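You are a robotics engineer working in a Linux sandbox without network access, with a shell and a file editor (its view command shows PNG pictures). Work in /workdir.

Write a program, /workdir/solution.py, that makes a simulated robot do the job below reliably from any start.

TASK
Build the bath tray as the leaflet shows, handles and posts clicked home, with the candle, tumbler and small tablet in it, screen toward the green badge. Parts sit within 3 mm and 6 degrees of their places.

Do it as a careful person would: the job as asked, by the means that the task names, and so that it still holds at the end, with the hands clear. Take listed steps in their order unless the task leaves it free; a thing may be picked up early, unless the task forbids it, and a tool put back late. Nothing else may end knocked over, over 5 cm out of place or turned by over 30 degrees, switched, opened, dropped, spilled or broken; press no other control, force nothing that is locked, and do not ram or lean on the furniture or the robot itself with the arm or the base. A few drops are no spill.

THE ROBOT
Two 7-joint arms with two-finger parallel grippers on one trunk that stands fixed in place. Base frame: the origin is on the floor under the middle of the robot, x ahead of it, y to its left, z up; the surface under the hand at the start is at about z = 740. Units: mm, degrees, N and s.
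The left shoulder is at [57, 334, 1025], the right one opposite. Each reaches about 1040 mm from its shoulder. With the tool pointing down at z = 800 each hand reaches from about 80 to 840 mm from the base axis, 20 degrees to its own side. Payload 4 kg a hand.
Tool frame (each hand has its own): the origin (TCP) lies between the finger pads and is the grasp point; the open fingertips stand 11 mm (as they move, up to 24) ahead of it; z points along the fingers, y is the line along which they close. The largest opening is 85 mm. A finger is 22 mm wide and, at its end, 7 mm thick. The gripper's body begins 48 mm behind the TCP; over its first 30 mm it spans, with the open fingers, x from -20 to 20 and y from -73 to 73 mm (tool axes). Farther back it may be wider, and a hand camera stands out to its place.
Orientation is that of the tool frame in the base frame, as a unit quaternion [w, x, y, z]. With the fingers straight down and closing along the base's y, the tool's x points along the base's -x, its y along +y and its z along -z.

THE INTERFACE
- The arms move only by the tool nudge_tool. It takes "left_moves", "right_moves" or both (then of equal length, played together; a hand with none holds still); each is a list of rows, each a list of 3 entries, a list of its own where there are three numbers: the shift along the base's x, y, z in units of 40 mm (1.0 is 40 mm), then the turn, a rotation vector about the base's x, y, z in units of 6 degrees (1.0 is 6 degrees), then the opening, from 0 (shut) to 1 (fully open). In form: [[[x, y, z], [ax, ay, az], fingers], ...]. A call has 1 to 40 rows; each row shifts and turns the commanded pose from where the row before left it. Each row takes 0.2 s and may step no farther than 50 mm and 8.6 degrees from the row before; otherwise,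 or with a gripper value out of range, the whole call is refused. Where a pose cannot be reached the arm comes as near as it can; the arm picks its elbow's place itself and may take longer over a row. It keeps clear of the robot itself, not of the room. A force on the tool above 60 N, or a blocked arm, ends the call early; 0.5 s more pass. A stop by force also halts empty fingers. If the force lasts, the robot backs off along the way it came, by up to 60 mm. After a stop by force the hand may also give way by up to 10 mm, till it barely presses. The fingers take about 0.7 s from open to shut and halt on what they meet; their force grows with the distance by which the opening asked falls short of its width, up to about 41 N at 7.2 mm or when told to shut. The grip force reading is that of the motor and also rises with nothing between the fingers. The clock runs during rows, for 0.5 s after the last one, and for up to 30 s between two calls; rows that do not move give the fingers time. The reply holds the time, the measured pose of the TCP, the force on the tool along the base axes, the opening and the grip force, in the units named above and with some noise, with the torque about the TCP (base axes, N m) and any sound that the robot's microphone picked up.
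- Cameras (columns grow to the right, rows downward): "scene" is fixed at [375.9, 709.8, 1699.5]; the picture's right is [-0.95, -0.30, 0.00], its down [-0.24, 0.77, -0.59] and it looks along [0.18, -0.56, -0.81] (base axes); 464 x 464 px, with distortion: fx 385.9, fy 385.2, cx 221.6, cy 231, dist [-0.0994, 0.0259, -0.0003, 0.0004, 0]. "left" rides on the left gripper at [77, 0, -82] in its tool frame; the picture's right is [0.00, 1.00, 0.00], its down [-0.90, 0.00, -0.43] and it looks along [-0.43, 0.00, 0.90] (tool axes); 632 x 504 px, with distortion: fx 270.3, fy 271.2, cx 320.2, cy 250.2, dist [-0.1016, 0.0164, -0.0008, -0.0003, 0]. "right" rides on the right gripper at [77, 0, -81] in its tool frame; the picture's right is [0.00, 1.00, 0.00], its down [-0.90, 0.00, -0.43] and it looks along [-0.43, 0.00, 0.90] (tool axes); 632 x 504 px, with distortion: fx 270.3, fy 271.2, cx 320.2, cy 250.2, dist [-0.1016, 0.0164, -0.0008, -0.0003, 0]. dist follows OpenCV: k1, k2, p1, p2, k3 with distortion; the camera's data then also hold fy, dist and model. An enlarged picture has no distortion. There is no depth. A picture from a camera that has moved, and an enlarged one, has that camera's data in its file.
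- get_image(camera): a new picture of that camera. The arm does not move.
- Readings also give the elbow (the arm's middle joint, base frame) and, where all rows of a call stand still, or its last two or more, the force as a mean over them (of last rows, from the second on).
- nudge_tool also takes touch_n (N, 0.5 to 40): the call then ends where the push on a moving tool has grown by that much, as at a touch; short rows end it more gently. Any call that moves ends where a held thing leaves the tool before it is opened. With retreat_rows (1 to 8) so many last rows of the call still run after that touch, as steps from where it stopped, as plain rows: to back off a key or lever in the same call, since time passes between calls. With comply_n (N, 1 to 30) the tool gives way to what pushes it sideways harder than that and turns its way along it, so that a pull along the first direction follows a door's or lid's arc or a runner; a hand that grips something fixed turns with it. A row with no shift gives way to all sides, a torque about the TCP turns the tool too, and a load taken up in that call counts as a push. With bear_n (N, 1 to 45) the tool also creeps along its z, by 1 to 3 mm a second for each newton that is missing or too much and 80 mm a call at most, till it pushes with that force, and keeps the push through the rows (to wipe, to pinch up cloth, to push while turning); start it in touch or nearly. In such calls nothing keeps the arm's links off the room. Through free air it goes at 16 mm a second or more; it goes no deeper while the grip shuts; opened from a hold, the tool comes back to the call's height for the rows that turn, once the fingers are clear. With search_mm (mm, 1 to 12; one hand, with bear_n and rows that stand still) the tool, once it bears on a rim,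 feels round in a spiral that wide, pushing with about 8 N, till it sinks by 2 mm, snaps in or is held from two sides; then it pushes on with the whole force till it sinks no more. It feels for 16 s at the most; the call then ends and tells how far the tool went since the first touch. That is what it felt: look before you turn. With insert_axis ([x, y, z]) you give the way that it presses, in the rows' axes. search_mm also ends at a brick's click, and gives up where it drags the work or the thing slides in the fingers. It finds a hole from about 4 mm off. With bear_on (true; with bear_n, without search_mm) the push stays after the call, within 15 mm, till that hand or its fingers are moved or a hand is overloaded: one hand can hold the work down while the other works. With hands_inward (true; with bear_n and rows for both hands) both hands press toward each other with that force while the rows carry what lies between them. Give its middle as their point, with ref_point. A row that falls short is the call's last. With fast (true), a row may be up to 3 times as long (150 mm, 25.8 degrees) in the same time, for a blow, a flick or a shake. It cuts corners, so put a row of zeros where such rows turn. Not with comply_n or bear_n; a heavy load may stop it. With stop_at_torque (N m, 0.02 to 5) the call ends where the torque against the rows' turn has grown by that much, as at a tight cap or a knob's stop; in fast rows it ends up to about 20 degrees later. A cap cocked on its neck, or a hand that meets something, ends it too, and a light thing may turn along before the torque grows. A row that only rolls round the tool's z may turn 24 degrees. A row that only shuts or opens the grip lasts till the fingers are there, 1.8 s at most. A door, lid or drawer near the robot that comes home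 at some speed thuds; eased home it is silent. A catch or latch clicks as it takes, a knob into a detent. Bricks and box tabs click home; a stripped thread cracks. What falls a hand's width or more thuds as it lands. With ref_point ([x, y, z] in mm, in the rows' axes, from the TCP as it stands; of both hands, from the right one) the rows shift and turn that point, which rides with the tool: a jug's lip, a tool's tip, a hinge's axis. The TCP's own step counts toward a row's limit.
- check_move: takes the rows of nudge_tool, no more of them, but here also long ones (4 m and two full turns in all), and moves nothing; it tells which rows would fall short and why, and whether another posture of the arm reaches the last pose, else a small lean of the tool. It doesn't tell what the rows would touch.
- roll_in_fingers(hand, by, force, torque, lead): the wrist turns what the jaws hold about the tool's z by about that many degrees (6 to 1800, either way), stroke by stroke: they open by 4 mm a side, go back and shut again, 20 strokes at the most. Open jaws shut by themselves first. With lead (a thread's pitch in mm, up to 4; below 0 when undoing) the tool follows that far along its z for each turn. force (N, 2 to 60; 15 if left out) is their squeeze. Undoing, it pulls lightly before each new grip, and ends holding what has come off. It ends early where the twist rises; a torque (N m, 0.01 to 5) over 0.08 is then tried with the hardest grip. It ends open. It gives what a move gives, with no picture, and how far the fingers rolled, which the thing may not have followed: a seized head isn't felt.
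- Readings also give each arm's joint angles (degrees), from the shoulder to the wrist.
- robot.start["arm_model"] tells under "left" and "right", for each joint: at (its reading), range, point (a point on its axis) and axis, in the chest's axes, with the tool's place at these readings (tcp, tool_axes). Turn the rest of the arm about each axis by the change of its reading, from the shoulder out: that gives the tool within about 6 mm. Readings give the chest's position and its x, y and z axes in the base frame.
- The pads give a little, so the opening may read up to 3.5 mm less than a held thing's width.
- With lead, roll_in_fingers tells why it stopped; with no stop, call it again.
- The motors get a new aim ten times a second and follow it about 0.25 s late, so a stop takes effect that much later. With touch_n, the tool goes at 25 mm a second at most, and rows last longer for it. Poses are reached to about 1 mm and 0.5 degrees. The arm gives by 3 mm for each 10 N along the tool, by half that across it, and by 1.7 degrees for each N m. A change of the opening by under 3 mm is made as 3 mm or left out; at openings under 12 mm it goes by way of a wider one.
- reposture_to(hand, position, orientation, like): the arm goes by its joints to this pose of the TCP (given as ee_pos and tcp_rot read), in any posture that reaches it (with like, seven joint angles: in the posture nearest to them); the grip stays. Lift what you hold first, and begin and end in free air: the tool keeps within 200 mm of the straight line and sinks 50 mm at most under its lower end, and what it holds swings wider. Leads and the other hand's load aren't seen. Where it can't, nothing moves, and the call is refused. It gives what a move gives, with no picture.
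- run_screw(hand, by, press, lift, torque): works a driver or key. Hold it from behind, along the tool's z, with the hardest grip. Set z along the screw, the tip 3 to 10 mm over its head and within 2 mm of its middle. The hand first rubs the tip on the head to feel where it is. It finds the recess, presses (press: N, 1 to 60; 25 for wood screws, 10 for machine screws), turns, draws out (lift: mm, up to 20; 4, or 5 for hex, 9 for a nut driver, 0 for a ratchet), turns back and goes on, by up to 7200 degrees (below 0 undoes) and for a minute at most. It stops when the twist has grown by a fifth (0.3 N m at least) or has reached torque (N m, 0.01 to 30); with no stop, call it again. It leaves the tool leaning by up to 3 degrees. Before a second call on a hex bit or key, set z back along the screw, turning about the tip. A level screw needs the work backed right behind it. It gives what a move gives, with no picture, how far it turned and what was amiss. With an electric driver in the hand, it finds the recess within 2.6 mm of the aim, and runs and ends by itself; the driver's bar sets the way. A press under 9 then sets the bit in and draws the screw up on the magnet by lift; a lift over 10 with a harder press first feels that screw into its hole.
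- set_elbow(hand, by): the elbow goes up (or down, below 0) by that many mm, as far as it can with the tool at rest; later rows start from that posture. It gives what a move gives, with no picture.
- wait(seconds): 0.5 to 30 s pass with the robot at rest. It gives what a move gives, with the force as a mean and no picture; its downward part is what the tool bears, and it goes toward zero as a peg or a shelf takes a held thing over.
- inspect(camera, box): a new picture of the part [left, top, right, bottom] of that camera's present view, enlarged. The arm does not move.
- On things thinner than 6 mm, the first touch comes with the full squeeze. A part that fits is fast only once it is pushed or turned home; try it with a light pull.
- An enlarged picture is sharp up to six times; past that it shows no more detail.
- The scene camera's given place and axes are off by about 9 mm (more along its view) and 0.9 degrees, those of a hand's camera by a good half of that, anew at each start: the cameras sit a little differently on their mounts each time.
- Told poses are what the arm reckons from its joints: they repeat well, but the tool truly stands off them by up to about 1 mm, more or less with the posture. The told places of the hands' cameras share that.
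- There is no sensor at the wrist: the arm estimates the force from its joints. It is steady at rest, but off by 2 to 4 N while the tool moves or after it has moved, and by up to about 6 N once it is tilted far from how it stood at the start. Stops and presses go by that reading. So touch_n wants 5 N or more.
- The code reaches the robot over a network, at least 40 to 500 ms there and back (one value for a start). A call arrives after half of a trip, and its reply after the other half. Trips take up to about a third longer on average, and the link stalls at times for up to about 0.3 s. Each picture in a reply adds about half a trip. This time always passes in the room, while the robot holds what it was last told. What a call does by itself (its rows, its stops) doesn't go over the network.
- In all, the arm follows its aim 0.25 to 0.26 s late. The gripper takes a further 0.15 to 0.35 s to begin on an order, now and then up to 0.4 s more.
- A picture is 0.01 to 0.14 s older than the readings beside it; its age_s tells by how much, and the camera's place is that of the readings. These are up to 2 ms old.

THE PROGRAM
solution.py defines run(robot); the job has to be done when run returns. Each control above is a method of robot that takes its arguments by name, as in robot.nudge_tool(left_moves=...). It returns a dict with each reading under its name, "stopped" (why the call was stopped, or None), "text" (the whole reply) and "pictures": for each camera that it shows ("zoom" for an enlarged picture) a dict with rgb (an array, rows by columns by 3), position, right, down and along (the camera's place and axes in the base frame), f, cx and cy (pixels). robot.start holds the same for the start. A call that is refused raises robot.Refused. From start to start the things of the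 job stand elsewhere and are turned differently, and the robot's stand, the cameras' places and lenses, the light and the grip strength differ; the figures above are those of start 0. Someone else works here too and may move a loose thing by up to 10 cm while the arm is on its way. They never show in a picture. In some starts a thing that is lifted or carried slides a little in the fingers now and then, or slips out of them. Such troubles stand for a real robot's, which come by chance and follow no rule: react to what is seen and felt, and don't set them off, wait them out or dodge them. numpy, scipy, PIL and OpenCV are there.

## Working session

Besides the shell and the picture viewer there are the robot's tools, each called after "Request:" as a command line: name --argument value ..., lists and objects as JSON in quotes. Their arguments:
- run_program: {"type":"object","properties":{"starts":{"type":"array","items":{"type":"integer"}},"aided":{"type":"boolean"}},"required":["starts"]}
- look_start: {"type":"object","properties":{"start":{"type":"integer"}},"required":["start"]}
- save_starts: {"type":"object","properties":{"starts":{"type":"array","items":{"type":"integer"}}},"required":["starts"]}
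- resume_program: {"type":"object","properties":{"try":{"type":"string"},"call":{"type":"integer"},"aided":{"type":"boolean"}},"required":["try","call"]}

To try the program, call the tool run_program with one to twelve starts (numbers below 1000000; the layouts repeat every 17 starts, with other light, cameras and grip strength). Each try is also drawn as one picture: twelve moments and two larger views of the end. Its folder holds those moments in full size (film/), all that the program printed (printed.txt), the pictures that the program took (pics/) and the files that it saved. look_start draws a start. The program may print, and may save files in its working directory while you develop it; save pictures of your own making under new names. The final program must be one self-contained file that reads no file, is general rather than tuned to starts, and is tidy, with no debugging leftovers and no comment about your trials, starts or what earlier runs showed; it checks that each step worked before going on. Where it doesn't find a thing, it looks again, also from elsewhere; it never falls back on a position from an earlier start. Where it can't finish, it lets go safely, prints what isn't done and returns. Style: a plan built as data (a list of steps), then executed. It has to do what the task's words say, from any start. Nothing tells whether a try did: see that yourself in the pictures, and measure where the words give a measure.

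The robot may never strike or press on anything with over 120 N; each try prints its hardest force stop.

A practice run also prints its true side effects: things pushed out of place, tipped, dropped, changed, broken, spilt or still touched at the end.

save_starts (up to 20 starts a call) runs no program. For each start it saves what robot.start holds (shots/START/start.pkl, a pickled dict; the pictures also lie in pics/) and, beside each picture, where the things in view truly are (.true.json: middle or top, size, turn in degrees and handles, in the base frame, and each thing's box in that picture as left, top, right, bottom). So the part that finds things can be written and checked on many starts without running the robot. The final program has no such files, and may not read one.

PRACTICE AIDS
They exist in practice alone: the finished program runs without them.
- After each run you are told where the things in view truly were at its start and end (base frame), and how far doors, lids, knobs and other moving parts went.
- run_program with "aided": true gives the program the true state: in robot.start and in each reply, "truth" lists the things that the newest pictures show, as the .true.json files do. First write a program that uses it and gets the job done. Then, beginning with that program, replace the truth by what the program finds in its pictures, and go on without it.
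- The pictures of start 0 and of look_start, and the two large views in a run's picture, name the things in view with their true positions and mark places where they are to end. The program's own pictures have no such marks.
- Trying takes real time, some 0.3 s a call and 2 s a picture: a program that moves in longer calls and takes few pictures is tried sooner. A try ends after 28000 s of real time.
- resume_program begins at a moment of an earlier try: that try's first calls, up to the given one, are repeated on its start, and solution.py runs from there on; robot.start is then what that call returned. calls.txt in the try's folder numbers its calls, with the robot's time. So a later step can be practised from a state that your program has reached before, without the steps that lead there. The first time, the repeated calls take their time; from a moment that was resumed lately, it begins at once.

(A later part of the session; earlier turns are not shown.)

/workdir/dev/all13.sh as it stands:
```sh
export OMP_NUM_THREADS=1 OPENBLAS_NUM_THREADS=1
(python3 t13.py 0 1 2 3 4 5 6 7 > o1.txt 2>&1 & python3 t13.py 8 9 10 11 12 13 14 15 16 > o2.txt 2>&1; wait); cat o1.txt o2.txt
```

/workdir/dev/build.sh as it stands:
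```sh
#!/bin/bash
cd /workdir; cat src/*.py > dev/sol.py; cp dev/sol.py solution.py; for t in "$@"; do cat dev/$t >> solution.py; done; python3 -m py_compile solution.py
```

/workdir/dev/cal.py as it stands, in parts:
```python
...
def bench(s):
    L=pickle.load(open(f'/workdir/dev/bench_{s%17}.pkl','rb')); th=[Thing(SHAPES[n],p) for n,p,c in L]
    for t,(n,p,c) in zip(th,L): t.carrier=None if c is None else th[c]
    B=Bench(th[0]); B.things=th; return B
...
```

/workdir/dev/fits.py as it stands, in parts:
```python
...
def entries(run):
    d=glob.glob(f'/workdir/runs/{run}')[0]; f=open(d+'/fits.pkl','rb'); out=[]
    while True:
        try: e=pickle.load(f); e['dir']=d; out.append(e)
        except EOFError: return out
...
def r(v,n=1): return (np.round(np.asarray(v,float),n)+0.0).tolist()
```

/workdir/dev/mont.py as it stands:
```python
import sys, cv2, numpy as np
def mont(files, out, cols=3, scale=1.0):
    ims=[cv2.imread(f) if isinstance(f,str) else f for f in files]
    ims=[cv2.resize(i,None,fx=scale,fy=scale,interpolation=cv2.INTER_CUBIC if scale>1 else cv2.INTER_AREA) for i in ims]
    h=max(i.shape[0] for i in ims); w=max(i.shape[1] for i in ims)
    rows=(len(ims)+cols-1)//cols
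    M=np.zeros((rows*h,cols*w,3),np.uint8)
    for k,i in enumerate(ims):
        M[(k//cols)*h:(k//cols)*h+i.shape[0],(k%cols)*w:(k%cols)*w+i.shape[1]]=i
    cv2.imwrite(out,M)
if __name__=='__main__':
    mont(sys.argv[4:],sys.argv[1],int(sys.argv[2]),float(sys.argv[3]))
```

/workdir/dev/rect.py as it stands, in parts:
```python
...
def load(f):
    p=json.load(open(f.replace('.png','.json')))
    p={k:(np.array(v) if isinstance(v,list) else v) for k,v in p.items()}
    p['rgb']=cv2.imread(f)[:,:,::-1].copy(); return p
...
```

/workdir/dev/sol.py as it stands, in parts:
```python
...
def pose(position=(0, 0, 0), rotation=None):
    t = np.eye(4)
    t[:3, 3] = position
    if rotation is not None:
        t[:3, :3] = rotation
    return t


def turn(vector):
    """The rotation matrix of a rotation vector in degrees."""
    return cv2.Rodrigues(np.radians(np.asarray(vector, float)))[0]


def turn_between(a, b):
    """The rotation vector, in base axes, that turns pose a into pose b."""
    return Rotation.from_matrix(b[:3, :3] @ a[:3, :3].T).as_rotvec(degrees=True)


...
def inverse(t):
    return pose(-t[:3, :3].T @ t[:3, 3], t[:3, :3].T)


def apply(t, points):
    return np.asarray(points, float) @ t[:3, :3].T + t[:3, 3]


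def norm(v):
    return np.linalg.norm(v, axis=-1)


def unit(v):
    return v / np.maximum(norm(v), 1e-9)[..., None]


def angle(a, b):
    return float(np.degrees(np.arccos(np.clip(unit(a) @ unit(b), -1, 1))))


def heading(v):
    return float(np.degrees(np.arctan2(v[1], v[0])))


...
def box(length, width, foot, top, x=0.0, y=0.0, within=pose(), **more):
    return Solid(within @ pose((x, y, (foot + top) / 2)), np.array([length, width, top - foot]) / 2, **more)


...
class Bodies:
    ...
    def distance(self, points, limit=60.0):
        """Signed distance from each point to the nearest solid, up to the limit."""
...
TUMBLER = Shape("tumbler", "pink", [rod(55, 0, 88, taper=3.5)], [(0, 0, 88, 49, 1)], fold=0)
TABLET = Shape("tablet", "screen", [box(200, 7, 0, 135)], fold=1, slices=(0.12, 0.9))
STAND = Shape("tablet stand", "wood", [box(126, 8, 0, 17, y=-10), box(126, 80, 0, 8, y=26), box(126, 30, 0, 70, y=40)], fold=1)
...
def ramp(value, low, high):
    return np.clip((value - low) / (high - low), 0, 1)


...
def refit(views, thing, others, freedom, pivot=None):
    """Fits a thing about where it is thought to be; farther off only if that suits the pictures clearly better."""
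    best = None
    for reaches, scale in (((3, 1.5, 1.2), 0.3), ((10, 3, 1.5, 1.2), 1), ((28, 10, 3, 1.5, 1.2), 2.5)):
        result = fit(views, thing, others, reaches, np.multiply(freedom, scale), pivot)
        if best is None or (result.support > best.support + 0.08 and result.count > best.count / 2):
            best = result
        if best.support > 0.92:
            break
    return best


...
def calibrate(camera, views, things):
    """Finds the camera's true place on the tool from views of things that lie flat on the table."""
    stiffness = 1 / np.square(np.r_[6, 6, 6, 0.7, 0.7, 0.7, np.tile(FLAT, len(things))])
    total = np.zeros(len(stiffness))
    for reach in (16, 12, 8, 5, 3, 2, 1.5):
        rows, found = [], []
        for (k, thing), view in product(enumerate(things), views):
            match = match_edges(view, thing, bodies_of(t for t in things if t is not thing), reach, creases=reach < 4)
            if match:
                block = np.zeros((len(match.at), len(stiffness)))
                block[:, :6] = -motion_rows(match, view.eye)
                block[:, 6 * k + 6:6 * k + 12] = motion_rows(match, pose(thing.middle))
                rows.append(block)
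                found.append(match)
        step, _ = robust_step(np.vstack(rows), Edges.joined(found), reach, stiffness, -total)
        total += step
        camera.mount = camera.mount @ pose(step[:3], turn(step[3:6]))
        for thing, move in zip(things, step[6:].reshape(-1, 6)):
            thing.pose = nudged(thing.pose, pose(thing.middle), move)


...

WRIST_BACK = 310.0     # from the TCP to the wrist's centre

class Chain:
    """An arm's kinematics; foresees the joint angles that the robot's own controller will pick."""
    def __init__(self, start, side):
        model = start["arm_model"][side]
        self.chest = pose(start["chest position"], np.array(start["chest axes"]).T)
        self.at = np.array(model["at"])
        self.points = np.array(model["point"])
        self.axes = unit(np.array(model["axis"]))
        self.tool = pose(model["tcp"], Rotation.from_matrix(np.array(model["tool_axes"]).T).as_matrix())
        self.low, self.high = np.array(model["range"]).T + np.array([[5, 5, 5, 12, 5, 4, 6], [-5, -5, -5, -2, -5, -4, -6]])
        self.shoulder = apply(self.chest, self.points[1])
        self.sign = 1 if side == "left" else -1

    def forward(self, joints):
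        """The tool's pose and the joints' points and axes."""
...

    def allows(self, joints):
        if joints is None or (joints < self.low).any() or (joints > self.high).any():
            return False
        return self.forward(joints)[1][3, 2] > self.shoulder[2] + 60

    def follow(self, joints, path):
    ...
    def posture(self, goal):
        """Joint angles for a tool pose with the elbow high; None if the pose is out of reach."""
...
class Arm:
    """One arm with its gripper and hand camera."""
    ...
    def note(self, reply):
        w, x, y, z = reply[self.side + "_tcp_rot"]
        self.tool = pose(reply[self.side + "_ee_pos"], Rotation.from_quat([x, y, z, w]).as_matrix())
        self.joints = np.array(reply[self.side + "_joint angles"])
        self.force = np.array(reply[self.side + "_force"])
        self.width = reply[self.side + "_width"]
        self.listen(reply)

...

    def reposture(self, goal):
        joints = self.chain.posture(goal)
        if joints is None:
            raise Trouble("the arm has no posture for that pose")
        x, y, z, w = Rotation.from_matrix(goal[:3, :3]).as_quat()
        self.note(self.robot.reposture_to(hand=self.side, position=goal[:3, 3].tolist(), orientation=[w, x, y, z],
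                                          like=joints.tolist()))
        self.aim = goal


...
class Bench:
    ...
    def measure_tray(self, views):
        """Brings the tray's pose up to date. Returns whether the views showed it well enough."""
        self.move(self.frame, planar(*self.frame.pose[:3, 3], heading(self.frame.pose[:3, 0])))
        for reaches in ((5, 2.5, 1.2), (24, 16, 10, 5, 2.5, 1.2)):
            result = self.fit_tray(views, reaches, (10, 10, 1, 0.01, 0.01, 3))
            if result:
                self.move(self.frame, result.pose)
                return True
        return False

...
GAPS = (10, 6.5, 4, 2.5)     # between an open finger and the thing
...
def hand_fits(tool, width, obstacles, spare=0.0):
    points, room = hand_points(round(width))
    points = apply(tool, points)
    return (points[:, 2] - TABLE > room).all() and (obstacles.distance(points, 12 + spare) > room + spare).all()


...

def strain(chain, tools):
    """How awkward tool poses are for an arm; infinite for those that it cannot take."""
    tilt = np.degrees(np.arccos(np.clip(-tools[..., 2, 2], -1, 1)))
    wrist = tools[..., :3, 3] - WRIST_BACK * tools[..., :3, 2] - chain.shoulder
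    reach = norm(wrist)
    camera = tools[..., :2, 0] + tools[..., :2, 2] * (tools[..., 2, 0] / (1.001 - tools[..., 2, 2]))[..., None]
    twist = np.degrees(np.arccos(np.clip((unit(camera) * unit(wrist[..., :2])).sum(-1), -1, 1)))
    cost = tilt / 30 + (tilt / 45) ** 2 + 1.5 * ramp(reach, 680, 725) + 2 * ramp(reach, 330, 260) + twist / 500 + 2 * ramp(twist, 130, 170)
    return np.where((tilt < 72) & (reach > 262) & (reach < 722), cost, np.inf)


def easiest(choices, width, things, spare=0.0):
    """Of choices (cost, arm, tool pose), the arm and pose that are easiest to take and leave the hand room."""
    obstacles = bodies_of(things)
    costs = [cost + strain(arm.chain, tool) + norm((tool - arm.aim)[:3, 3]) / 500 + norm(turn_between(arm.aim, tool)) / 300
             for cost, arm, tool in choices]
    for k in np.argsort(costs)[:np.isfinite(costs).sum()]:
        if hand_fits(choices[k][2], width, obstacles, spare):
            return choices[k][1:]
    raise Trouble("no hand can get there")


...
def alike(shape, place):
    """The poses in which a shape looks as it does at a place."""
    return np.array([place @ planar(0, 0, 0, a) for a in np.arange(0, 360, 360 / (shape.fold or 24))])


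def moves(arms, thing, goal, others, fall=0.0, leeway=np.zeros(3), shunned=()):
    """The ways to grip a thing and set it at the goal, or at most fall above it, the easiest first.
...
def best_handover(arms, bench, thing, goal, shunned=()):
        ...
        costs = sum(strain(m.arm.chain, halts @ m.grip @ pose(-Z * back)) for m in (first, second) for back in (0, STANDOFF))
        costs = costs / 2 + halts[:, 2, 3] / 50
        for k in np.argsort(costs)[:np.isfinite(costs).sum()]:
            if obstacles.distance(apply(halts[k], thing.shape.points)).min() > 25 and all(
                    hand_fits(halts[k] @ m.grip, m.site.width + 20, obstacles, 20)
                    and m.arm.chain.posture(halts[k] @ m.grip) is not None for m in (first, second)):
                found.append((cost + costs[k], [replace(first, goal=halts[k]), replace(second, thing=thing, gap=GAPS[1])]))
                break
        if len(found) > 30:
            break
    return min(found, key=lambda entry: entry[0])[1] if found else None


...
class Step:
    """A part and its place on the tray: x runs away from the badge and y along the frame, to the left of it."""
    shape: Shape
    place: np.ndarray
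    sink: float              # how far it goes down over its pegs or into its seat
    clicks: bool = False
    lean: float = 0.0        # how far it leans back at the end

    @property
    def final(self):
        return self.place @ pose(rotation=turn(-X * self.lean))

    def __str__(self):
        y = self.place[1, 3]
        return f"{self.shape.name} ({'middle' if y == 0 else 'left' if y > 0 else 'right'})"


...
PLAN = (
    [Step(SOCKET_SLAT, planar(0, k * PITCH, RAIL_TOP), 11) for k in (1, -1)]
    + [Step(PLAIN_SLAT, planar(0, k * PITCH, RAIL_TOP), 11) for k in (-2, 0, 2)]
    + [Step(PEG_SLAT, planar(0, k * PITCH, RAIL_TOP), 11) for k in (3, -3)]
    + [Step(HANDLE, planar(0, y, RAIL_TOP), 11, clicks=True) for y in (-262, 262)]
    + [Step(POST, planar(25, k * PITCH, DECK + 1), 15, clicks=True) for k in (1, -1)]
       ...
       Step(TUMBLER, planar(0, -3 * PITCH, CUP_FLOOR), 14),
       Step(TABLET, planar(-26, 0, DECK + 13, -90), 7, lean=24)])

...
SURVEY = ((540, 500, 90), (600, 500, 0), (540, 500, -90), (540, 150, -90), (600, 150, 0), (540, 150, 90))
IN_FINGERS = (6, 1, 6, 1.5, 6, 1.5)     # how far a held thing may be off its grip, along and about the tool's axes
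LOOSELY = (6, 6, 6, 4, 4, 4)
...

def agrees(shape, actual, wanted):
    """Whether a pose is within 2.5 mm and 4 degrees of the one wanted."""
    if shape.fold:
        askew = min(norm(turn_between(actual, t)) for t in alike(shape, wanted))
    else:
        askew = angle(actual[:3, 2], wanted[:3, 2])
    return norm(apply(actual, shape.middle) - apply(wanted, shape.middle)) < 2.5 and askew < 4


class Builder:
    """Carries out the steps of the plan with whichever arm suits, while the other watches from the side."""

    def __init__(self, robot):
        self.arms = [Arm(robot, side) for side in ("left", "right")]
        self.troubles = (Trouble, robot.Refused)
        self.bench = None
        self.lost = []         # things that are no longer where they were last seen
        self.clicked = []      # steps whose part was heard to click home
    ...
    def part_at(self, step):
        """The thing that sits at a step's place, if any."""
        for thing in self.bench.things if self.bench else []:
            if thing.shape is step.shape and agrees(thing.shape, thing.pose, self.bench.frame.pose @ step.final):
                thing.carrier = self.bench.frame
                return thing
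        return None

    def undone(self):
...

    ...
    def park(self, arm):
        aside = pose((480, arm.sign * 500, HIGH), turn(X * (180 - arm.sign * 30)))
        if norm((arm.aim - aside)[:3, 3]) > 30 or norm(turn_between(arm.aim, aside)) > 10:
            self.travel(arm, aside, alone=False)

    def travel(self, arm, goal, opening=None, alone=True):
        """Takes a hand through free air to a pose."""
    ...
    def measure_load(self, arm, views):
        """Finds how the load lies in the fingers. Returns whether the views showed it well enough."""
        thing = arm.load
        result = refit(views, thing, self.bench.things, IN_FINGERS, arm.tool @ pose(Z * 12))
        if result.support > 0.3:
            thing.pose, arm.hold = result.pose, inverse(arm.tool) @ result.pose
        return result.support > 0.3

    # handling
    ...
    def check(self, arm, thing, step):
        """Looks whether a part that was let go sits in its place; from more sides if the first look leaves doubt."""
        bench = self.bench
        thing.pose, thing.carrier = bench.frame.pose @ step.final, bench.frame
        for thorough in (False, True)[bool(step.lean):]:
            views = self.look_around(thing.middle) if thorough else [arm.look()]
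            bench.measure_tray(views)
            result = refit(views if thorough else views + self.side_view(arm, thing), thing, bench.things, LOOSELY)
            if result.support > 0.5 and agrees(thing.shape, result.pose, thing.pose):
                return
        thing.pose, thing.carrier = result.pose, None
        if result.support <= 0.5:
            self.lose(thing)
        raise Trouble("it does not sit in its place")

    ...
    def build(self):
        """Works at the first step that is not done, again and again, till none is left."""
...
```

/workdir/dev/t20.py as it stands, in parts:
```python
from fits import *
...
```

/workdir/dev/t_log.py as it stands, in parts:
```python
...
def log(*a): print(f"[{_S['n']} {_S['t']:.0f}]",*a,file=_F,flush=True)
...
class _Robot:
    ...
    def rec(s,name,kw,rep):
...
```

View /workdir/dev/m.png

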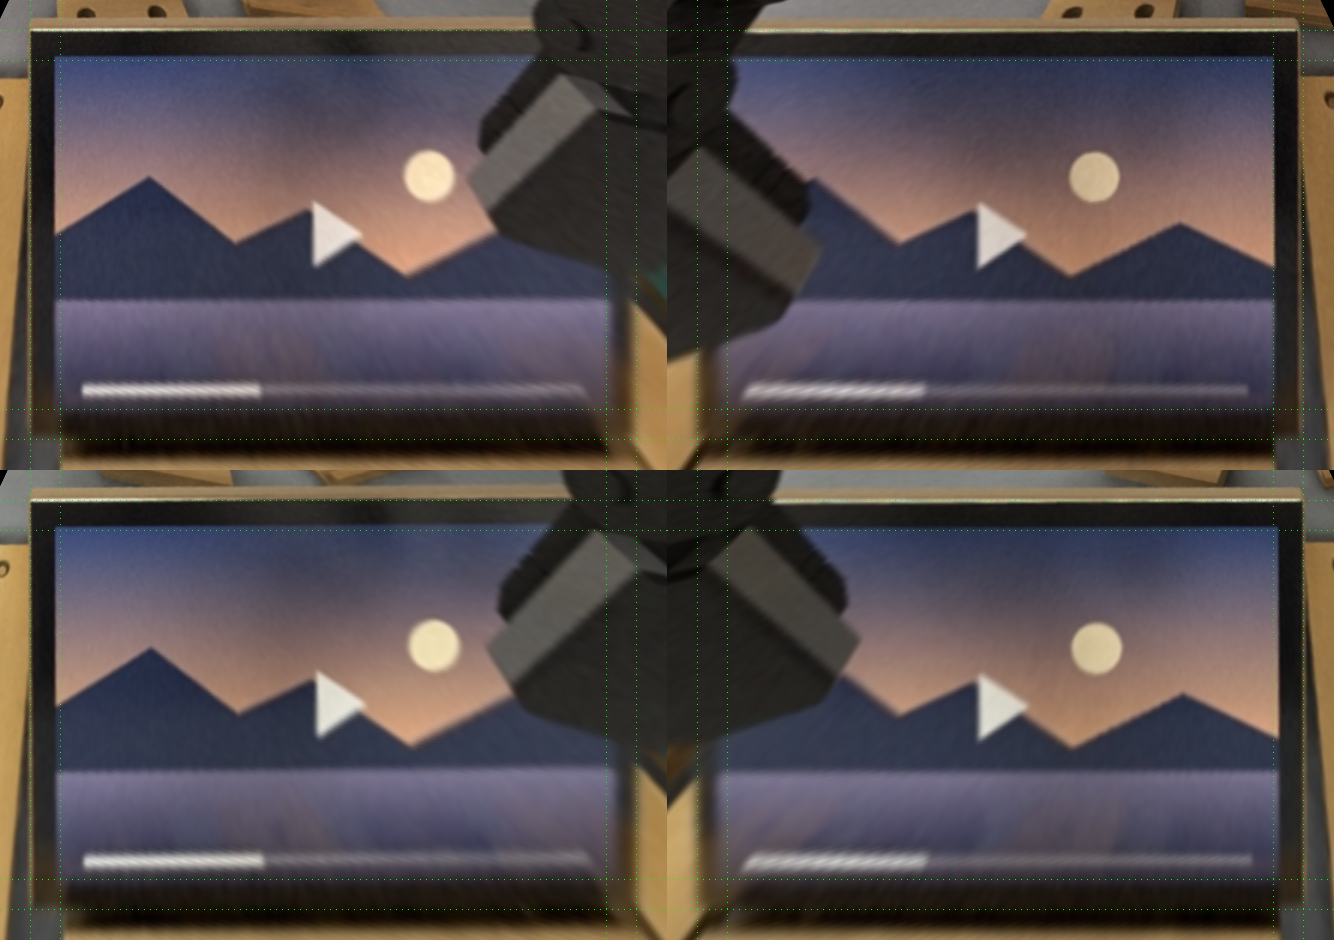

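```bash
cd /workdir/dev && cat > t22.py <<'E'
from fits import *
def records(d):
    f=open(glob.glob('/workdir/runs/'+d)[0]+'/rec.pkl','rb'); out=[]
    while True:
        try: out.append(pickle.load(f))
        except EOFError: return out
if __name__=='__main__':
  for run in sys.argv[1:]:
    R=records(run); C={h:Chain(R[0][2],h) for h in('left','right')}; print(C['left'].low,C['left'].high)
    for h in C:
        J=np.array([r[h+'_joint angles'] for n,k,r in R[3:] if h+'_joint angles' in r]); print(h,J.min(0),J.max(0))
        print('  parked',[(i,*np.round(rr[h+'_joint angles']).astype(int)[[0,2,4,6]].tolist(),round(rr[h+'_elbow'][2])) for i,(n,k,rr) in enumerate(R) if h+'_moves' in k and abs(rr[h+'_ee_pos'][0]-480)<3 and abs(abs(rr[h+'_ee_pos'][1])-500)<3])
E
python3 t22.py 015_start103 015_start102
```

```text
[-170. -121. -170.   14. -170. -113. -169.] [170. 121. 170. 143. 170. 113. 169.]
left [ -61.8   22.   -63.9   33.   -51.1 -117.5 -136.8] [ 67.6  69.6  59.2 125.2 143.5 109.2 115.5]
  parked [(15, -62, -48, 0, 19, 1350), (57, -58, -39, -5, 23, 1362), (174, -57, -38, -5, 24, 1363), (219, -9, 56, 134, -120, 1346), (220, -9, 56, 134, -120, 1346), (254, -13, 47, 138, -127, 1364), (258, -43, -9, -19, 36, 1378), (374, -11, 52, -45, 58, 1349), (516, -12, 50, -44, 58, 1352), (517, -12, 50, -44, 58, 1352)]
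right [ -67.1   26.9  -72.6   25.    -0.7   17.7 -116.2] [ 49.6  79.8   1.8 128.4  52.7  92.5  93.8]
  parked [(28, -62, -49, 1, 18, 1349), (31, -62, -48, 1, 18, 1349), (128, -64, -54, 4, 15, 1339), (197, -65, -57, 6, 14, 1335), (284, -66, -61, 9, 11, 1328), (468, -65, -57, 6, 14, 1334), (553, -67, -65, 12, 9, 1318)]
[-170. -121. -170.   14. -170. -113. -169.] [170. 121. 170. 143. 170. 113. 169.]
left [-6.980e+01  2.810e+01 -9.220e+01  4.760e+01 -1.000e-01  1.920e+01
 -1.293e+02] [4.620e+01 7.230e+01 1.000e-01 1.296e+02 1.160e+02 9.850e+01 9.390e+01]
  parked [(15, -61, -48, 0, 19, 1350), (66, -63, -52, 3, 17, 1344), (185, -64, -53, 4, 16, 1341), (211, -64, -54, 4, 16, 1339), (241, -68, -70, 16, 6, 1305), (359, -70, -92, 32, -9, 1238), (544, -70, -92, 32, -8, 1239)]
right [ -64.9    3.1  -87.    18.1  -16.7   19.8 -112.6] [ 44.9  69.    2.5 125.2  52.7  96.9  93.8]
  parked [(28, -62, -48, 0, 19, 1351), (31, -62, -49, 1, 18, 1348), (112, -63, -50, 2, 18, 1346), (208, -65, -57, 6, 14, 1333), (218, -62, -48, 0, 19, 1351), (291, -61, -47, 0, 19, 1353), (475, -54, -31, -9, 27, 1368), (574, -59, -40, -4, 23, 1359)]
```

```bash
cd /workdir/dev && python3 - <<'E'
from t22 import *
R=records('015_start103'); last=None
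for i,(n,k,rr) in enumerate(R):
    if 170<i<225 and 'left_moves' in k and len(k['left_moves'])>8:
        w,x,y,z=rr['left_tcp_rot']; M=Rotation.from_quat([x,y,z,w]).as_matrix()
        print(i,r(rr['left_ee_pos'],0),'z',r(M[:,2]),'x',r(M[:,0]),r(rr['left_joint angles'],0),r(rr['left_elbow'],0))
E
```

```text
174 [479.0, 500.0, 1038.0] z [0.0, -0.5, -0.9] x [1.0, 0.0, 0.0] [-57.0, 37.0, -38.0, 70.0, -5.0, 91.0, 24.0] [189.0, 545.0, 1363.0]
198 [352.0, -236.0, 815.0] z [0.0, 0.0, -1.0] x [-0.1, -1.0, 0.0] [48.0, 62.0, -38.0, 57.0, 36.0, 71.0, 13.0] [312.0, 59.0, 1225.0]
204 [548.0, 32.0, 868.0] z [0.4, -0.6, -0.7] x [-0.8, -0.6, 0.1] [9.0, 37.0, -10.0, 116.0, 73.0, -26.0, 48.0] [309.0, 297.0, 1363.0]
219 [479.0, 500.0, 1038.0] z [0.0, -0.5, -0.9] x [1.0, 0.0, 0.0] [-9.0, 40.0, 56.0, 73.0, 134.0, -109.0, -120.0] [327.0, 381.0, 1346.0]
```

```bash
cd /workdir && cat > dev/ed.py <<'E'
def sub(f,a,b,n=1):
    f='/workdir/'+f; s=open(f).read(); assert a in s,(f,a); open(f,'w').write(s.replace(a,b,n))
def between(f,a,b,new):
    f='/workdir/'+f; s=open(f).read(); i=s.index(a); j=s.index(b,i); open(f,'w').write(s[:i]+new+s[j:])
A,B,C,D,E,F,G,H=['src/'+n+'.py' for n in 'a_geom b_shapes c_vision d_arm e_bench f_grips g_plan h_build'.split()]
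E
cat dev/build.sh; cd dev; python3 - <<'E'
from ed import *
sub(B,'[box(200, 7, 0, 135)], fold=1','[box(200, 7, 0, 135, bevel=0.8), box(184, 0.7, 8, 127, y=-3.5, colour="lit")],\n               fold=1')
sub(D,"""        return self.forward(joints)[1][3, 2] > self.shoulder[2] + 60
""","""        return joints[5] > 12 and self.elbow_height(joints) > self.shoulder[2] + 60

    def elbow_height(self, joints):
        return self.forward(joints)[1][3, 2]
""")
sub(D,'''    def allows(self, joints):
''','''    def allows(self, joints):
        """Whether joint angles keep off the limits, with the wrist bent and the elbow up."""
''')
sub(D,'''    def reposture(self, goal):''','''    def raise_elbow(self):
        """Makes up for the elbow's sinking over many moves."""
        joints = self.chain.posture(self.aim)
        sunk = 0 if joints is None else self.chain.elbow_height(joints) - self.chain.elbow_height(self.joints)
        if sunk > 35:
            self.note(self.robot.set_elbow(hand=self.side, by=round(sunk - 10)))

    def reposture(self, goal):''')
sub(H,"""            self.travel(arm, aside, alone=False)
""","""            self.travel(arm, aside, alone=False)
            arm.raise_elbow()
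""")
between(F,"        for k in np.argsort(costs)[:np.isfinite(costs).sum()]:\n            if obstacles.distance(apply(halts","        if len(found) > 30","""        for k in np.argsort(costs)[:np.isfinite(costs).sum()]:
            if obstacles.distance(apply(halts[k], thing.shape.points)).min() > 25 and at_ease(halts[k], first, second):
                found.append((cost + costs[k], [replace(first, goal=halts[k]), replace(second, thing=thing, gap=GAPS[1])]))
                break
""")
sub(F,"""    found = []
    for cost, first, second in sorted(pairs""","""
    def at_ease(halt, *both):
        if not all(hand_fits(halt @ m.grip, min(m.site.width + 20, 85), obstacles, 20) for m in both):
            return False
        postures = (m.arm.chain.posture(halt @ m.grip) for m in both)
        return all(joints is not None and joints[5] > 35 and abs(joints[6]) < 155 for joints in postures)

    found = []
    for cost, first, second in sorted(pairs""")
sub(C,"((28, 10, 3, 1.5, 1.2), 2.5))","((28, 10, 3, 1.5, 1.2), 3))")
sub(H,"IN_FINGERS = (6, 1, 6, 1.5, 6, 1.5)     # how far a held thing may be off its grip, along and about the tool's axes",
"IN_FINGERS = (2.5, 1, 7, 1.5, 4, 1.5)     # how far a held thing may slide and turn: y from pad to pad, z downward")
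sub(H,"""        result = refit(views, thing, self.bench.things, IN_FINGERS, arm.tool @ pose(Z * 12))
        if result.support > 0.3:
            thing.pose, arm.hold = result.pose, inverse(arm.tool) @ result.pose
        return result.support > 0.3
""","""        pivot = arm.tool @ pose(Z * 12, turn(Y * heading(-arm.tool[2, [2, 0]])))
        freedom = (0.2,) + IN_FINGERS[1:] if thing.shape is TABLET else IN_FINGERS     # both cameras see it end on
        result = refit(views, thing, self.bench.things, freedom, pivot)
        if result.support > 0.3 and result.count > 25:
            thing.pose, arm.hold = result.pose, inverse(arm.tool) @ result.pose
        return result.support > 0.3 or result.count <= 25
""")
sub(H,'''Returns whether the views showed it well enough."""
        thing = arm.load''','''Returns False if the views should show it but do not."""
        thing = arm.load''')
between(H,"def agrees(","class Builder","")
sub(G,'''    lean: float = 0.0        # how far it leans back at the end
''','''    lean: float = 0.0        # how far it leans back at the end
    play: float = 2.5        # how far it may be seen to sit off its place
''')
sub(G,'''    def __str__(self):''','''    def met_by(self, actual, tray):
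        """Whether a part's pose is that of its place."""
        wanted = tray @ self.final
        off = apply(actual, self.shape.middle) - apply(wanted, self.shape.middle)
        if self.shape.fold:
            askew = min(norm(turn_between(actual, t)) for t in alike(self.shape, wanted))
        else:
            askew = angle(actual[:3, 2], wanted[:3, 2])
        return norm(off[:2]) < self.play and abs(off[2] - self.clicks) < 3 and askew < 5 + self.clicks

    def __str__(self):''')
sub(G,"7, lean=24)","7, lean=24, play=2.0)")
sub(H,"agrees(thing.shape, thing.pose, self.bench.frame.pose @ step.final)","step.met_by(thing.pose, self.bench.frame.pose)")
sub(H,"agrees(thing.shape, result.pose, thing.pose)","step.met_by(result.pose, bench.frame.pose)")
open('build.sh','w').write('''#!/bin/bash
cd /workdir
cat src/*.py > dev/sol.py
cp dev/sol.py solution.py
for t in "$@"; do cat dev/$t >> solution.py; done
''')
open('t_drop.py','w').write('''

# ---- dev drops
_DROPS={'socket slat':1,'peg slat':1,'handle':1,'post':2,'grooved ledge':1,'votive dish':1,'tumbler holder':1,'candle':1,'tumbler':1,'tablet':1}
_play=Arm.play; _dropped=[]
def _dplay(s,path,opening=None,rest=0,**o):
    path=list(path)
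    if s.load and _DROPS.get(s.load.shape.name) and len(path)>7 and not o and _S['step'] not in _dropped:
        _DROPS[s.load.shape.name]-=1; _dropped.append(_S['step']); op=s.opening; k=2+int(s.tool[0,3]*10)%3; log('DEVDROP',s.load.shape.name)
        _play(s,path[:k]); _play(s,path[k:k+3],op+14); return _play(s,[],op)
    return _play(s,path,opening,rest,**o)
Arm.play=_dplay
_att=Builder.attempt
def _datt(s,step,sh): _S['step']=step; return _att(s,step,sh)
Builder.attempt=_datt
ATTEMPTS=4
_build=Builder.build
def _dbuild(s):
    while 1:
        try: return _build(s)
        except Trouble as e: print('GAVE UP',e); log('GAVE UP',e); PLAN.remove(s.undone()[0])
Builder.build=_dbuild
''')
E
./build.sh t_log.py t_drop.py; bash all13.sh | cut -c1-150
```

```text
#!/bin/bash
cd /workdir; cat src/*.py > dev/sol.py; cp dev/sol.py solution.py; for t in "$@"; do cat dev/$t >> solution.py; done; python3 -m py_compile solution.py
0 28s sla:rg6.5 han:l7x42@[516.  11. 859.]44/44>>x0p15 han:r15x-42@[520. -12. 855.]45/45>>x0p0 tab:r2t16
1 20s han:l8x42@[522.  12. 855.]45/45>>x0p8 han:lx42@[516.  11. 855.]45/45>>x0p15 bar:r11t11 tab:rt16
2 44s han:lx42@[520.  12. 873.]45/45>>x0p0 han:r37x42g2.5@[517. -12. 872.]40/40>>x0p15 tab:r7t22
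3 39s han:r8x42@[520. -12. 901.]45/45>>x0p0 han:l7x42@[522.  12. 855.]45/45>>x0p8 bar:r7t7 hol:lg2.5 tab:r7t22
4 29s han:rx-42@[520. -12. 873.]45/45>>x0p0 han:rx-42@[516. -11. 855.]45/45>>x0p15 led:r7t7 tab:r2t16
5 24s sla:r30x25 han:r38x-42@[ 693. -102.  822.]40/40>>x0p15 han:rx42@[ 690. -102.  848.]45/45>>x0p0 tab:l18t22
6 24s sla:r30x25 han:l8x42@[522.  12. 855.]45/45>>x0p8 han:r7x-42@[522. -12. 855.]45/45>>x0p8 tab:r7t22
7 11s han:l8x42@[522.  12. 855.]45/45>>x0p8 tab:r7t22
8 19s han:lx42@[520.  12. 873.]45/45>>x0p0 han:r15x-42@[520. -12. 855.]45/45>>x0p0 bar:r7g2.5 tab:r7t22
9 23s han:lx42@[520.  12. 873.]45/45>>x0p0 han:lx42@[516.  11. 855.]45/45>>x0p15 pos:rg6.5 led:r39t11x-60 tab:r2t16
10 6s han:lx42@[520.  12. 873.]45/45>>x0p0 han:FAIL led:rx20g2.5 tab:r1t16
11 42s han:l7x42@[522.  12. 855.]45/45>>x0p8 han:l7x42@[514.  11. 856.]46/46>>x0p23 tab:r1t16
12 22s han:r7x-42@[522. -12. 855.]45/45>>x0p8 tab:l11t22
13 24s han:lx42@[520.  12. 873.]45/45>>x0p0 han:l15x42@[512.  11. 870.]41/41>>x0p30 bar:r7t7 tab:r1t16
14 23s han:lx42g6.5@[520.  12. 873.]45/45>>x0p0 han:lx42@[512.  10. 863.]45/45>>x0p30 tab:r1t16
```

```bash
cd /workdir/dev; python3 - <<'E'
from ed import *
import pickle,numpy as np
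m=pickle.load(open('/workdir/shots/3/start.pkl','rb'))['arm_model']['left']; p=np.array(m['point']); print(np.linalg.norm(p[3]-p[1]),np.linalg.norm(p[5]-p[3]),np.linalg.norm(np.array(m['tcp'])-p[5]))
sub(D,"WRIST_BACK = 310.0     # from the TCP to the wrist's centre","UPPER_ARM, FOREARM = 421.0, 314.0\nWRIST_BACK = 310.0     # from the TCP to the wrist's centre")
between(F,"def strain(","def easiest(",'''def strain(chain, tools):
    """How awkward tool poses are for an arm; infinite for those that it cannot take."""
    fingers = tools[..., :3, 2]
    wrist = tools[..., :3, 3] - WRIST_BACK * fingers - chain.shoulder
    reach, outward = norm(wrist), unit(wrist * (1, 1, 0))
    dip = np.arccos(np.clip((reach ** 2 + FOREARM ** 2 - UPPER_ARM ** 2) / (2 * reach * FOREARM), -1, 1))
    dip = (dip - np.arcsin(wrist[..., 2] / reach))[..., None]
    forearm, under_forearm = outward * np.cos(dip) - Z * np.sin(dip), -outward * np.sin(dip) - Z * np.cos(dip)
    camera = (tools[..., :3, 0] + fingers * (tools[..., 2, 0] / (1.001 - fingers[..., 2]))[..., None]) * (1, 1, 0)
    tilt, bend, twist = angle(fingers, -Z), angle(fingers, forearm), angle(camera, outward)
    cost = (tilt / 30 + (tilt / 45) ** 2 + 1.5 * ramp(reach, 680, 725) + 2 * ramp(reach, 330, 260)
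            + 2 * ramp(bend, 45, 20) + twist / 500 + 2 * ramp(twist, 130, 170))
    possible = (tilt < 72) & (reach > 262) & (reach < 722) & (bend > 20) & (angle(fingers, under_forearm) < 100)
    return np.where(possible, cost, np.inf)


''')
sub(A,"return float(np.degrees(np.arccos(np.clip(unit(a) @ unit(b), -1, 1))))","return np.degrees(np.arccos(np.clip((unit(a) * unit(b)).sum(-1), -1, 1)))")
sub(F,"joints[5] > 35 and abs(joints[6]) < 155","abs(joints[6]) < 155")
sub(F,"for k in np.argsort(costs)[:np.isfinite(costs).sum()]:\n            if obstacles","for k in np.argsort(costs)[:min(np.isfinite(costs).sum(), 30)]:\n            if obstacles")
E
./build.sh t_log.py t_drop.py; bash all13.sh | cut -c1-150
```

```text
420.7766747337594 314.4749751570067 309.50008077543373
0 14s sla:rg6.5 han:lx-42@[520.  12. 823.]45/45>>x0p0 han:r30x42g4@[521. -12. 866.]43/43>>x0p8 tab:r2t16
1 8s han:l8x42@[522.  12. 830.]45/45>>x0p8 han:r7x-42g4@[517. -11. 826.]45/45>>x0p0 bar:r11t11 tab:rt16
2 15s han:lx42@[520.  12. 823.]45/45>>x0p0 han:r30x42@[520. -13. 844.]41/41>>x0p15 tab:r7t22
3 12s han:r15x42@[520. -12. 830.]45/45>>x0p0 han:l30x-42@[520.  13. 844.]41/41>>x0p15 bar:r7t7 tab:r7t22
4 14s han:rx42@[522. -12. 852.]45/45>>x0p8 han:r15x-42@[516. -11. 823.]47/47>>x0p15 led:r7t7 tab:r2t16
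5 12s sla:r30x25 han:r30x-42@[ 694. -102.  819.]41/41>>x0p15 han:r15x42@[520. -12. 830.]45/45>>x0p0 tab:l18t22
6 10s sla:r30x25 han:lx42@[520.  12. 848.]45/45>>x0p0 han:r15x-42@[517. -11. 830.]45/45>>x0p0 tab:r7t22
7 7s han:r15x-42@[509.  -8. 845.]41/41>>x0p30 tab:r7t22
8 10s han:lx42@[520.  12. 823.]45/45>>x0p0 han:r15x-42@[517. -11. 830.]45/45>>x0p0 bar:r7g2.5 tab:r7t22
9 9s han:lx-42@[522.  12. 827.]45/45>>x0p8 han:rx-42@[517. -11. 823.]45/45>>x0p0 pos:rg6.5 led:r39t11x-60 tab:r2t16
10 3s han:l22x42@[522.  12. 838.]44/44>>x0p8 han:FAIL led:rx20g2.5 tab:r1t16
11 15s han:lx-42@[522.  12. 827.]45/45>>x0p8 han:r8x42@[518. -11. 823.]45/45>>x-15p8 tab:r1t16
12 12s han:r30x42@[520. -13. 844.]41/41>>x0p15 tab:l11t22
13 8s han:lx42@[520.  12. 823.]45/45>>x0p0 han:rx-42@[517. -11. 823.]45/45>>x0p0 bar:r7t7 tab:r1t16
14 13s han:l8x42@[522.  12. 830.]45/45>>x0p8 han:r8x-42@[515. -11. 848.]45/45>>x0p8 tab:r1t16
```

```bash
cd /workdir/dev; sed -i 's/2 \* ramp(twist, 130, 170)/2 * ramp(twist, 138, 175)/' ../src/f_grips.py; ./build.sh t_log.py t_drop.py; cat > ev.sh <<'E'
#!/bin/bash
# ev.sh run : events
for d in /workdir/runs/$1*/; do echo "== $(basename $d)"; grep -E "${2:-TROUBLE|REFUSED|DEVDROP|TAKE_STOCK ->|GAVE UP|Traceback|Error|out of reach| rep 0|PUT_BACK}" $d/log.txt | grep -v -E '^\[[12] ' | sed "s/\.0\([],]\)/\1/g; s/, /,/g; s/'//g; s/missing,last,//; s/TAKE_STOCK ->//" | awk '{k=$0; sub(/^\[[0-9 ]*\] */,"",k); if(k!=p) print; p=k}' | cut -c1-${3:-130}; done
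E
chmod +x ev.sh
```

```text
(no output)
```

Request:
run_program --starts '[105,106,107]' --aided true

```text
start 105: the program ran to its end; ended at 73 s after 28 calls; force stops 0; side effects: none; picture: runs/016_start105/film.png
truly, at the start (base frame, mm): bath tray frame middle [545.0, 100.0, 759.0], turned -90.0 degrees; peg slat middle [465.0, 548.0, 751.0], turned -1.0 degrees; plain slat middle [470.0, -320.0, 747.0], turned 7.0 degrees; socket slat middle [593.0, 535.0, 755.0], turned -1.0 degrees; plain slat middle [385.0, 480.0, 747.0], turned 5.0 degrees; socket slat middle [553.0, -291.0, 755.0], turned -6.0 degrees; plain slat middle [690.0, 297.0, 747.0], turned 0.0 degrees; peg slat middle [374.0, -347.0, 751.0], turned 6.0 degrees; back bar middle [788.0, -322.0, 747.0], turned 102.0 degrees; grooved ledge middle [646.0, -338.0, 750.0], turned -93.0 degrees; votive dish middle [413.0, 201.0, 753.0], turned 0.0 degrees; tumbler holder middle [402.0, 127.0, 754.0], turned 0.0 degrees; votive candle middle [714.0, 549.0, 763.0], turned 65.0 degrees; tumbler middle [724.0, 452.0, 784.0], turned 16.0 degrees; small tablet middle [733.0, -115.0, 814.0], turned -110.0 degrees; tray handle middle [369.0, 325.0, 751.0], turned 123.0 degrees
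truly, at the end (base frame, mm): bath tray frame middle [545.0, 100.0, 759.0], turned -90.0 degrees; peg slat middle [465.0, 548.0, 751.0], turned -1.0 degrees; plain slat middle [470.0, -320.0, 747.0], turned 7.0 degrees; socket slat middle [593.0, 535.0, 755.0], turned -1.0 degrees; plain slat middle [385.0, 480.0, 747.0], turned 5.0 degrees; socket slat middle [553.0, -291.0, 755.0], turned -6.0 degrees; plain slat middle [690.0, 297.0, 747.0], turned 0.0 degrees; peg slat middle [374.0, -347.0, 751.0], turned 6.0 degrees; back bar middle [788.0, -322.0, 747.0], turned 102.0 degrees; grooved ledge middle [646.0, -338.0, 750.0], turned -93.0 degrees; votive dish middle [413.0, 201.0, 753.0], turned 0.0 degrees; tumbler holder middle [402.0, 127.0, 754.0], turned 0.0 degrees; votive candle middle [714.0, 549.0, 763.0], turned 65.0 degrees; tumbler middle [724.0, 452.0, 784.0], turned 16.0 degrees; small tablet middle [733.0, -115.0, 814.0], turned -110.0 degrees; tray handle middle [369.0, 325.0, 751.0], turned 123.0 degrees
Stopped: the arm was stopped on its way.
Not done: socket slat (left), socket slat (right), plain slat (right), plain slat (middle), plain slat (left), peg slat (left), peg slat (right), handle (right), handle (left), post (left), post (right), grooved ledge (middle), back bar (middle), tumbler holder (right), votive dish (left), candle (left), tumbler (right), tablet (middle).

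start 106: the program ran to its end; ended at 1675 s after 1021 calls; force stops 0; side effects: none; picture: runs/016_start106/film.png
truly, at the start (base frame, mm): bath tray frame middle [500.0, 14.0, 759.0], turned -93.0 degrees; peg slat middle [424.0, 418.0, 751.0], turned 6.0 degrees; plain slat middle [411.0, -416.0, 747.0], turned -6.0 degrees; socket slat middle [531.0, 434.0, 755.0], turned 4.0 degrees; plain slat middle [342.0, 451.0, 747.0], turned -7.0 degrees; socket slat middle [511.0, -405.0, 755.0], turned -13.0 degrees; plain slat middle [645.0, 465.0, 747.0], turned 6.0 degrees; peg slat middle [325.0, -367.0, 751.0], turned 175.0 degrees; back bar middle [718.0, -495.0, 747.0], turned -70.0 degrees; grooved ledge middle [817.0, -318.0, 750.0], turned -83.0 degrees; votive dish middle [351.0, 83.0, 753.0], turned 123.0 degrees; tumbler holder middle [319.0, -55.0, 754.0], turned 155.0 degrees; votive candle middle [700.0, 329.0, 763.0], turned -153.0 degrees; tumbler middle [685.0, 194.0, 784.0], turned -131.0 degrees; small tablet middle [698.0, -181.0, 814.0], turned -95.0 degrees; tray handle middle [339.0, 193.0, 751.0], turned -4.0 degrees
truly, at the end (base frame, mm): bath tray frame middle [500.0, 14.0, 759.0], turned -93.0 degrees; peg slat middle [491.0, -184.0, 779.0], turned -93.0 degrees; plain slat middle [494.0, -118.0, 775.0], turned 87.0 degrees; socket slat middle [504.0, 79.0, 767.0], turned -93.0 degrees; plain slat middle [501.0, 13.0, 775.0], turned -93.0 degrees; socket slat middle [497.0, -53.0, 783.0], turned -93.0 degrees; plain slat middle [507.0, 145.0, 775.0], turned -93.0 degrees; peg slat middle [510.0, 211.0, 779.0], turned 87.0 degrees; back bar middle [523.0, 11.0, 858.0], turned 89.0 degrees; grooved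 ledge middle [475.0, 14.0, 792.0], turned 86.0 degrees; votive dish middle [510.0, 211.0, 794.0], turned -172.0 degrees; tumbler holder middle [492.0, -184.0, 795.0], turned 121.0 degrees; votive candle middle [509.0, 211.0, 818.0], turned -4.0 degrees; tumbler middle [491.0, -183.0, 839.0], turned -160.0 degrees; small tablet middle [500.0, 14.0, 857.0], turned -95.0 degrees; tray handle middle [513.0, 275.0, 785.0], turned 87.0 degrees
GAVE UP post (left): it does not go into its seat
GAVE UP back bar (middle): it does not sit in its place
The bath tray is built.

start 107: the program ran to its end; ended at 70 s after 29 calls; force stops 0; side effects: none; picture: runs/016_start107/film.png
truly, at the start (base frame, mm): bath tray frame middle [536.0, 160.0, 759.0], turned -92.0 degrees; peg slat middle [467.0, 553.0, 751.0], turned -2.0 degrees; plain slat middle [477.0, -258.0, 747.0], turned 0.0 degrees; socket slat middle [559.0, 607.0, 755.0], turned -20.0 degrees; plain slat middle [395.0, 572.0, 747.0], turned 4.0 degrees; socket slat middle [879.0, -213.0, 755.0], turned 158.0 degrees; plain slat middle [711.0, 552.0, 747.0], turned -19.0 degrees; peg slat middle [367.0, -347.0, 751.0], turned -10.0 degrees; back bar middle [754.0, -248.0, 747.0], turned -118.0 degrees; grooved ledge middle [625.0, -346.0, 750.0], turned -84.0 degrees; votive dish middle [358.0, 271.0, 753.0], turned -4.0 degrees; tumbler holder middle [377.0, 90.0, 754.0], turned -115.0 degrees; votive candle middle [731.0, 348.0, 763.0], turned 98.0 degrees; tumbler middle [687.0, 99.0, 784.0], turned 158.0 degrees; small tablet middle [776.0, 21.0, 814.0], turned -84.0 degrees; tray handle middle [330.0, 515.0, 751.0], turned 4.0 degrees
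truly, at the end (base frame, mm): bath tray frame middle [536.0, 160.0, 759.0], turned -92.0 degrees; peg slat middle [467.0, 553.0, 751.0], turned -2.0 degrees; plain slat middle [477.0, -258.0, 747.0], turned 0.0 degrees; socket slat middle [559.0, 607.0, 755.0], turned -20.0 degrees; plain slat middle [395.0, 572.0, 747.0], turned 4.0 degrees; socket slat middle [879.0, -213.0, 755.0], turned 158.0 degrees; plain slat middle [711.0, 552.0, 747.0], turned -19.0 degrees; peg slat middle [367.0, -347.0, 751.0], turned -10.0 degrees; back bar middle [754.0, -248.0, 747.0], turned -118.0 degrees; grooved ledge middle [625.0, -346.0, 750.0], turned -84.0 degrees; votive dish middle [358.0, 271.0, 753.0], turned -4.0 degrees; tumbler holder middle [377.0, 90.0, 754.0], turned -115.0 degrees; votive candle middle [731.0, 348.0, 763.0], turned 98.0 degrees; tumbler middle [687.0, 99.0, 784.0], turned 158.0 degrees; small tablet middle [776.0, 21.0, 814.0], turned -84.0 degrees; tray handle middle [330.0, 515.0, 751.0], turned 4.0 degrees
Stopped: the arm was stopped on its way.
The right hand is not clear: the arm was stopped on its way.
Not done: socket slat (left), socket slat (right), plain slat (right), plain slat (middle), plain slat (left), peg slat (left), peg slat (right), handle (right), handle (left), post (left), post (right), grooved ledge (middle), back bar (middle), tumbler holder (right), votive dish (left), candle (left), tumbler (right), tablet (middle).
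```

```bash
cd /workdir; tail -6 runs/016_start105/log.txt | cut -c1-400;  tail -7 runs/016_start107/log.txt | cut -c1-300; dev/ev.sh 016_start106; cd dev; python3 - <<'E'
from t22 import *
for run in ('016_start105','016_start107'):
  R=records(run)
  for i,(n,k,rr) in enumerate(R):
    if i>24 and 'right_moves' in k: print(i,r(rr['right_ee_pos'],0),r(rr['right_joint angles'],0),rr['right_elbow'],'L',r(rr['left_ee_pos'],0),rr['left_elbow'],rr['text'].split('\n')[-1][-250:])
E
```

```text
[22 60]   . r nud 14  [539.9, -149.8, 1039.7] F [1.0, 0.0, -1.0] w 85.1  
[24 64]   . r nud 15  [600.1, -149.7, 1039.6] F [1.0, 3.0, 1.0] w 85.1  
[26 68]   . r nud 15  [540.1, -150.3, 1040.2] F [1.0, 1.0, -0.0] w 85.1  
[28 72]   . r nud 16  [478.9, -493.9, 1040.8] F [1.0, -0.0, 2.0] w 85.1 stopped in row 16 (right hand): the arm was blocked; the commanded pose is now the measured one the right forearm leant on something, up to 21 N stops so far: 1
[28 72] TROUBLE survey the arm was stopped on its way
[28 72] END
[22 56]   . r nud 14  [540.1, -150.3, 1040.3] F [0.0, 1.0, 1.0] w 85.2  
[24 60]   . r nud 15  [599.8, -150.5, 1040.2] F [0.0, -1.0, 1.0] w 85.2  
[26 64]   . r nud 15  [539.8, -150.1, 1040.1] F [1.0, 1.0, 0.0] w 85.2  
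[28 69]   . r nud 16  [484.9, -460.3, 1041.1] F [0.0, 0.0, 0.0] w 85.2 stopped in row 14 (right hand): the arm was blocked (forearm on something outside); the commanded pose is now the measured one the right forearm leant on something, up to 68 N stops so far: 1
[28 69] TROUBLE survey the arm was stopped on its way
[29 70]   . r nud 4  [483.1, -459.6, 1042.2] F [2.0, -0.0, 1.0] w 85.2 stopped in row 2 (right hand): the arm was blocked (forearm on something outside); the commanded pose is now the measured one the right forearm leant on something, up to 36 N stops so far: 2
[29 70] END
== 016_start106
[28 69]  [handle,[319.4,-216.3,751],[-0.41,0.91,0]]
[37 118] DEVDROP socket slat
[40 121] TROUBLE insert it slipped out of the fingers
[46 132]  [socket slat,[520,363.3,754.2],[0.02,-0.17,-0.99]]
[184 333] DEVDROP peg slat
[187 336] TROUBLE insert it slipped out of the fingers
[193 347]  [peg slat,[482.6,394.8,752.1],[0.42,-0.01,-0.91]]
[276 498] DEVDROP handle
[279 501] TROUBLE hand_over it slipped out of the fingers
[286 518]  [handle,[345,-207.4,751],[0.1,-1,-0]]
[390 694] DEVDROP post
[393 698] TROUBLE insert it slipped out of the fingers
[399 711]  [post,[505.7,124.6,748.4],[-1,0.05,-0]]
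[438 762] TROUBLE insert it does not go into its seat
[438 762] PUT_BACK 
[481 815] TROUBLE insert it does not go into its seat
[481 815] PUT_BACK 
[525 876] TROUBLE insert it does not go into its seat
[525 876] GAVE UP post (left): it does not go into its seat
[525 876] PUT_BACK 
[525 876] DEVDROP post
[528 879] TROUBLE set_down it slipped out of the fingers
[534 891]  [post,[522.9,172.5,786.1],[-1,0.04,0.01]]
[544 931] TROUBLE pick the fingers did not close on it
[551 949]  [missing,post,last,post,[570.3,-8.3,798.1],[-0.06,-1,-0.01]]
[559 966]  [post,[490.2,116.7,782],[1,-0.05,0]]
[585 1005]   . r nud 5  [543.1,-83.7,1027.5] F [-0,1,0] w 28.8  right hand out of reach,approached as far as the arm can: row 4 (r
[586 1008]   . r rep 0  [521.6,-52.2,1080.5] F [1,1,-0] w 28.8  
[603 1034] DEVDROP grooved ledge
[606 1038] TROUBLE insert it slipped out of the fingers
[612 1051]  [grooved ledge,[776.6,-314.7,750],[-0,0,1]]
[666 1124] TROUBLE check it does not sit in its place
[754 1241] GAVE UP back bar (middle): it does not sit in its place
[763 1260] DEVDROP tumbler holder
[766 1264] TROUBLE insert it slipped out of the fingers
[773 1280]  [tumbler holder,[364,-121.3,753.5],[-0,0,1]]
[802 1320] DEVDROP votive dish
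[805 1323] TROUBLE insert it slipped out of the fingers
[811 1336]  [votive dish,[394.1,114,752.5],[-0,0,1]]
[844 1386] DEVDROP candle
[847 1390] TROUBLE insert it slipped out of the fingers
[853 1402]  [candle,[607.6,334.4,759.2],[0.17,-0.98,-0.05]]
[897 1468] DEVDROP tumbler
[900 1472] TROUBLE insert it slipped out of the fingers
[906 1483]  [tumbler,[685.4,-33.3,788.2],[0.2,-0.98,0.02]]
[949 1552] DEVDROP tablet
[952 1556] TROUBLE insert it slipped out of the fingers
[958 1568]  [tablet,[681.7,-167.8,815.9],[0,-0,1]]
[989 1624] TROUBLE check it does not sit in its place
26 [540.0, -150.0, 1040.0] [20.0, 29.0, 0.0, 70.0, 0.0, 82.0, -110.0] [251.0, -265.2, 1394.1] L [480.0, 500.0, 1040.0] [180.0, 571.1, 1348.0] chest axes: [[1.0, 0.0, 0.0], [0.0, 1.0, 0.0], [0.0, 0.0, 1.0]]
28 [479.0, -494.0, 1041.0] [-62.0, 40.0, -49.0, 71.0, 1.0, 90.0, 17.0] [175.0, -568.0, 1352.2] L [480.0, 500.0, 1040.0] [180.0, 571.1, 1348.0] stopped in row 16 (right hand): the arm was blocked; the commanded pose is now the measured one
26 [540.0, -150.0, 1040.0] [20.0, 29.0, -1.0, 69.0, 0.0, 82.0, -110.0] [252.0, -266.0, 1394.1] L [480.0, 500.0, 1040.0] [179.2, 571.9, 1348.1] chest axes: [[1.0, 0.0, 0.0], [0.0, 1.0, 0.0], [0.0, 0.0, 1.0]]
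28 [485.0, -460.0, 1041.0] [-62.0, 33.0, -48.0, 80.0, -2.0, 81.0, 10.0] [160.1, -533.0, 1379.9] L [480.0, 500.0, 1040.0] [179.2, 571.9, 1348.1] stopped in row 14 (right hand): the arm was blocked (forearm on something outside); the commanded pose is now the measured one
29 [483.0, -460.0, 1042.0] [-62.0, 33.0, -48.0, 79.0, -2.0, 82.0, 11.0] [161.0, -534.0, 1378.9] L [480.0, 500.0, 1040.0] [179.2, 571.9, 1348.1] stopped in row 2 (right hand): the arm was blocked (forearm on something outside); the commanded pose is now the measured one
```

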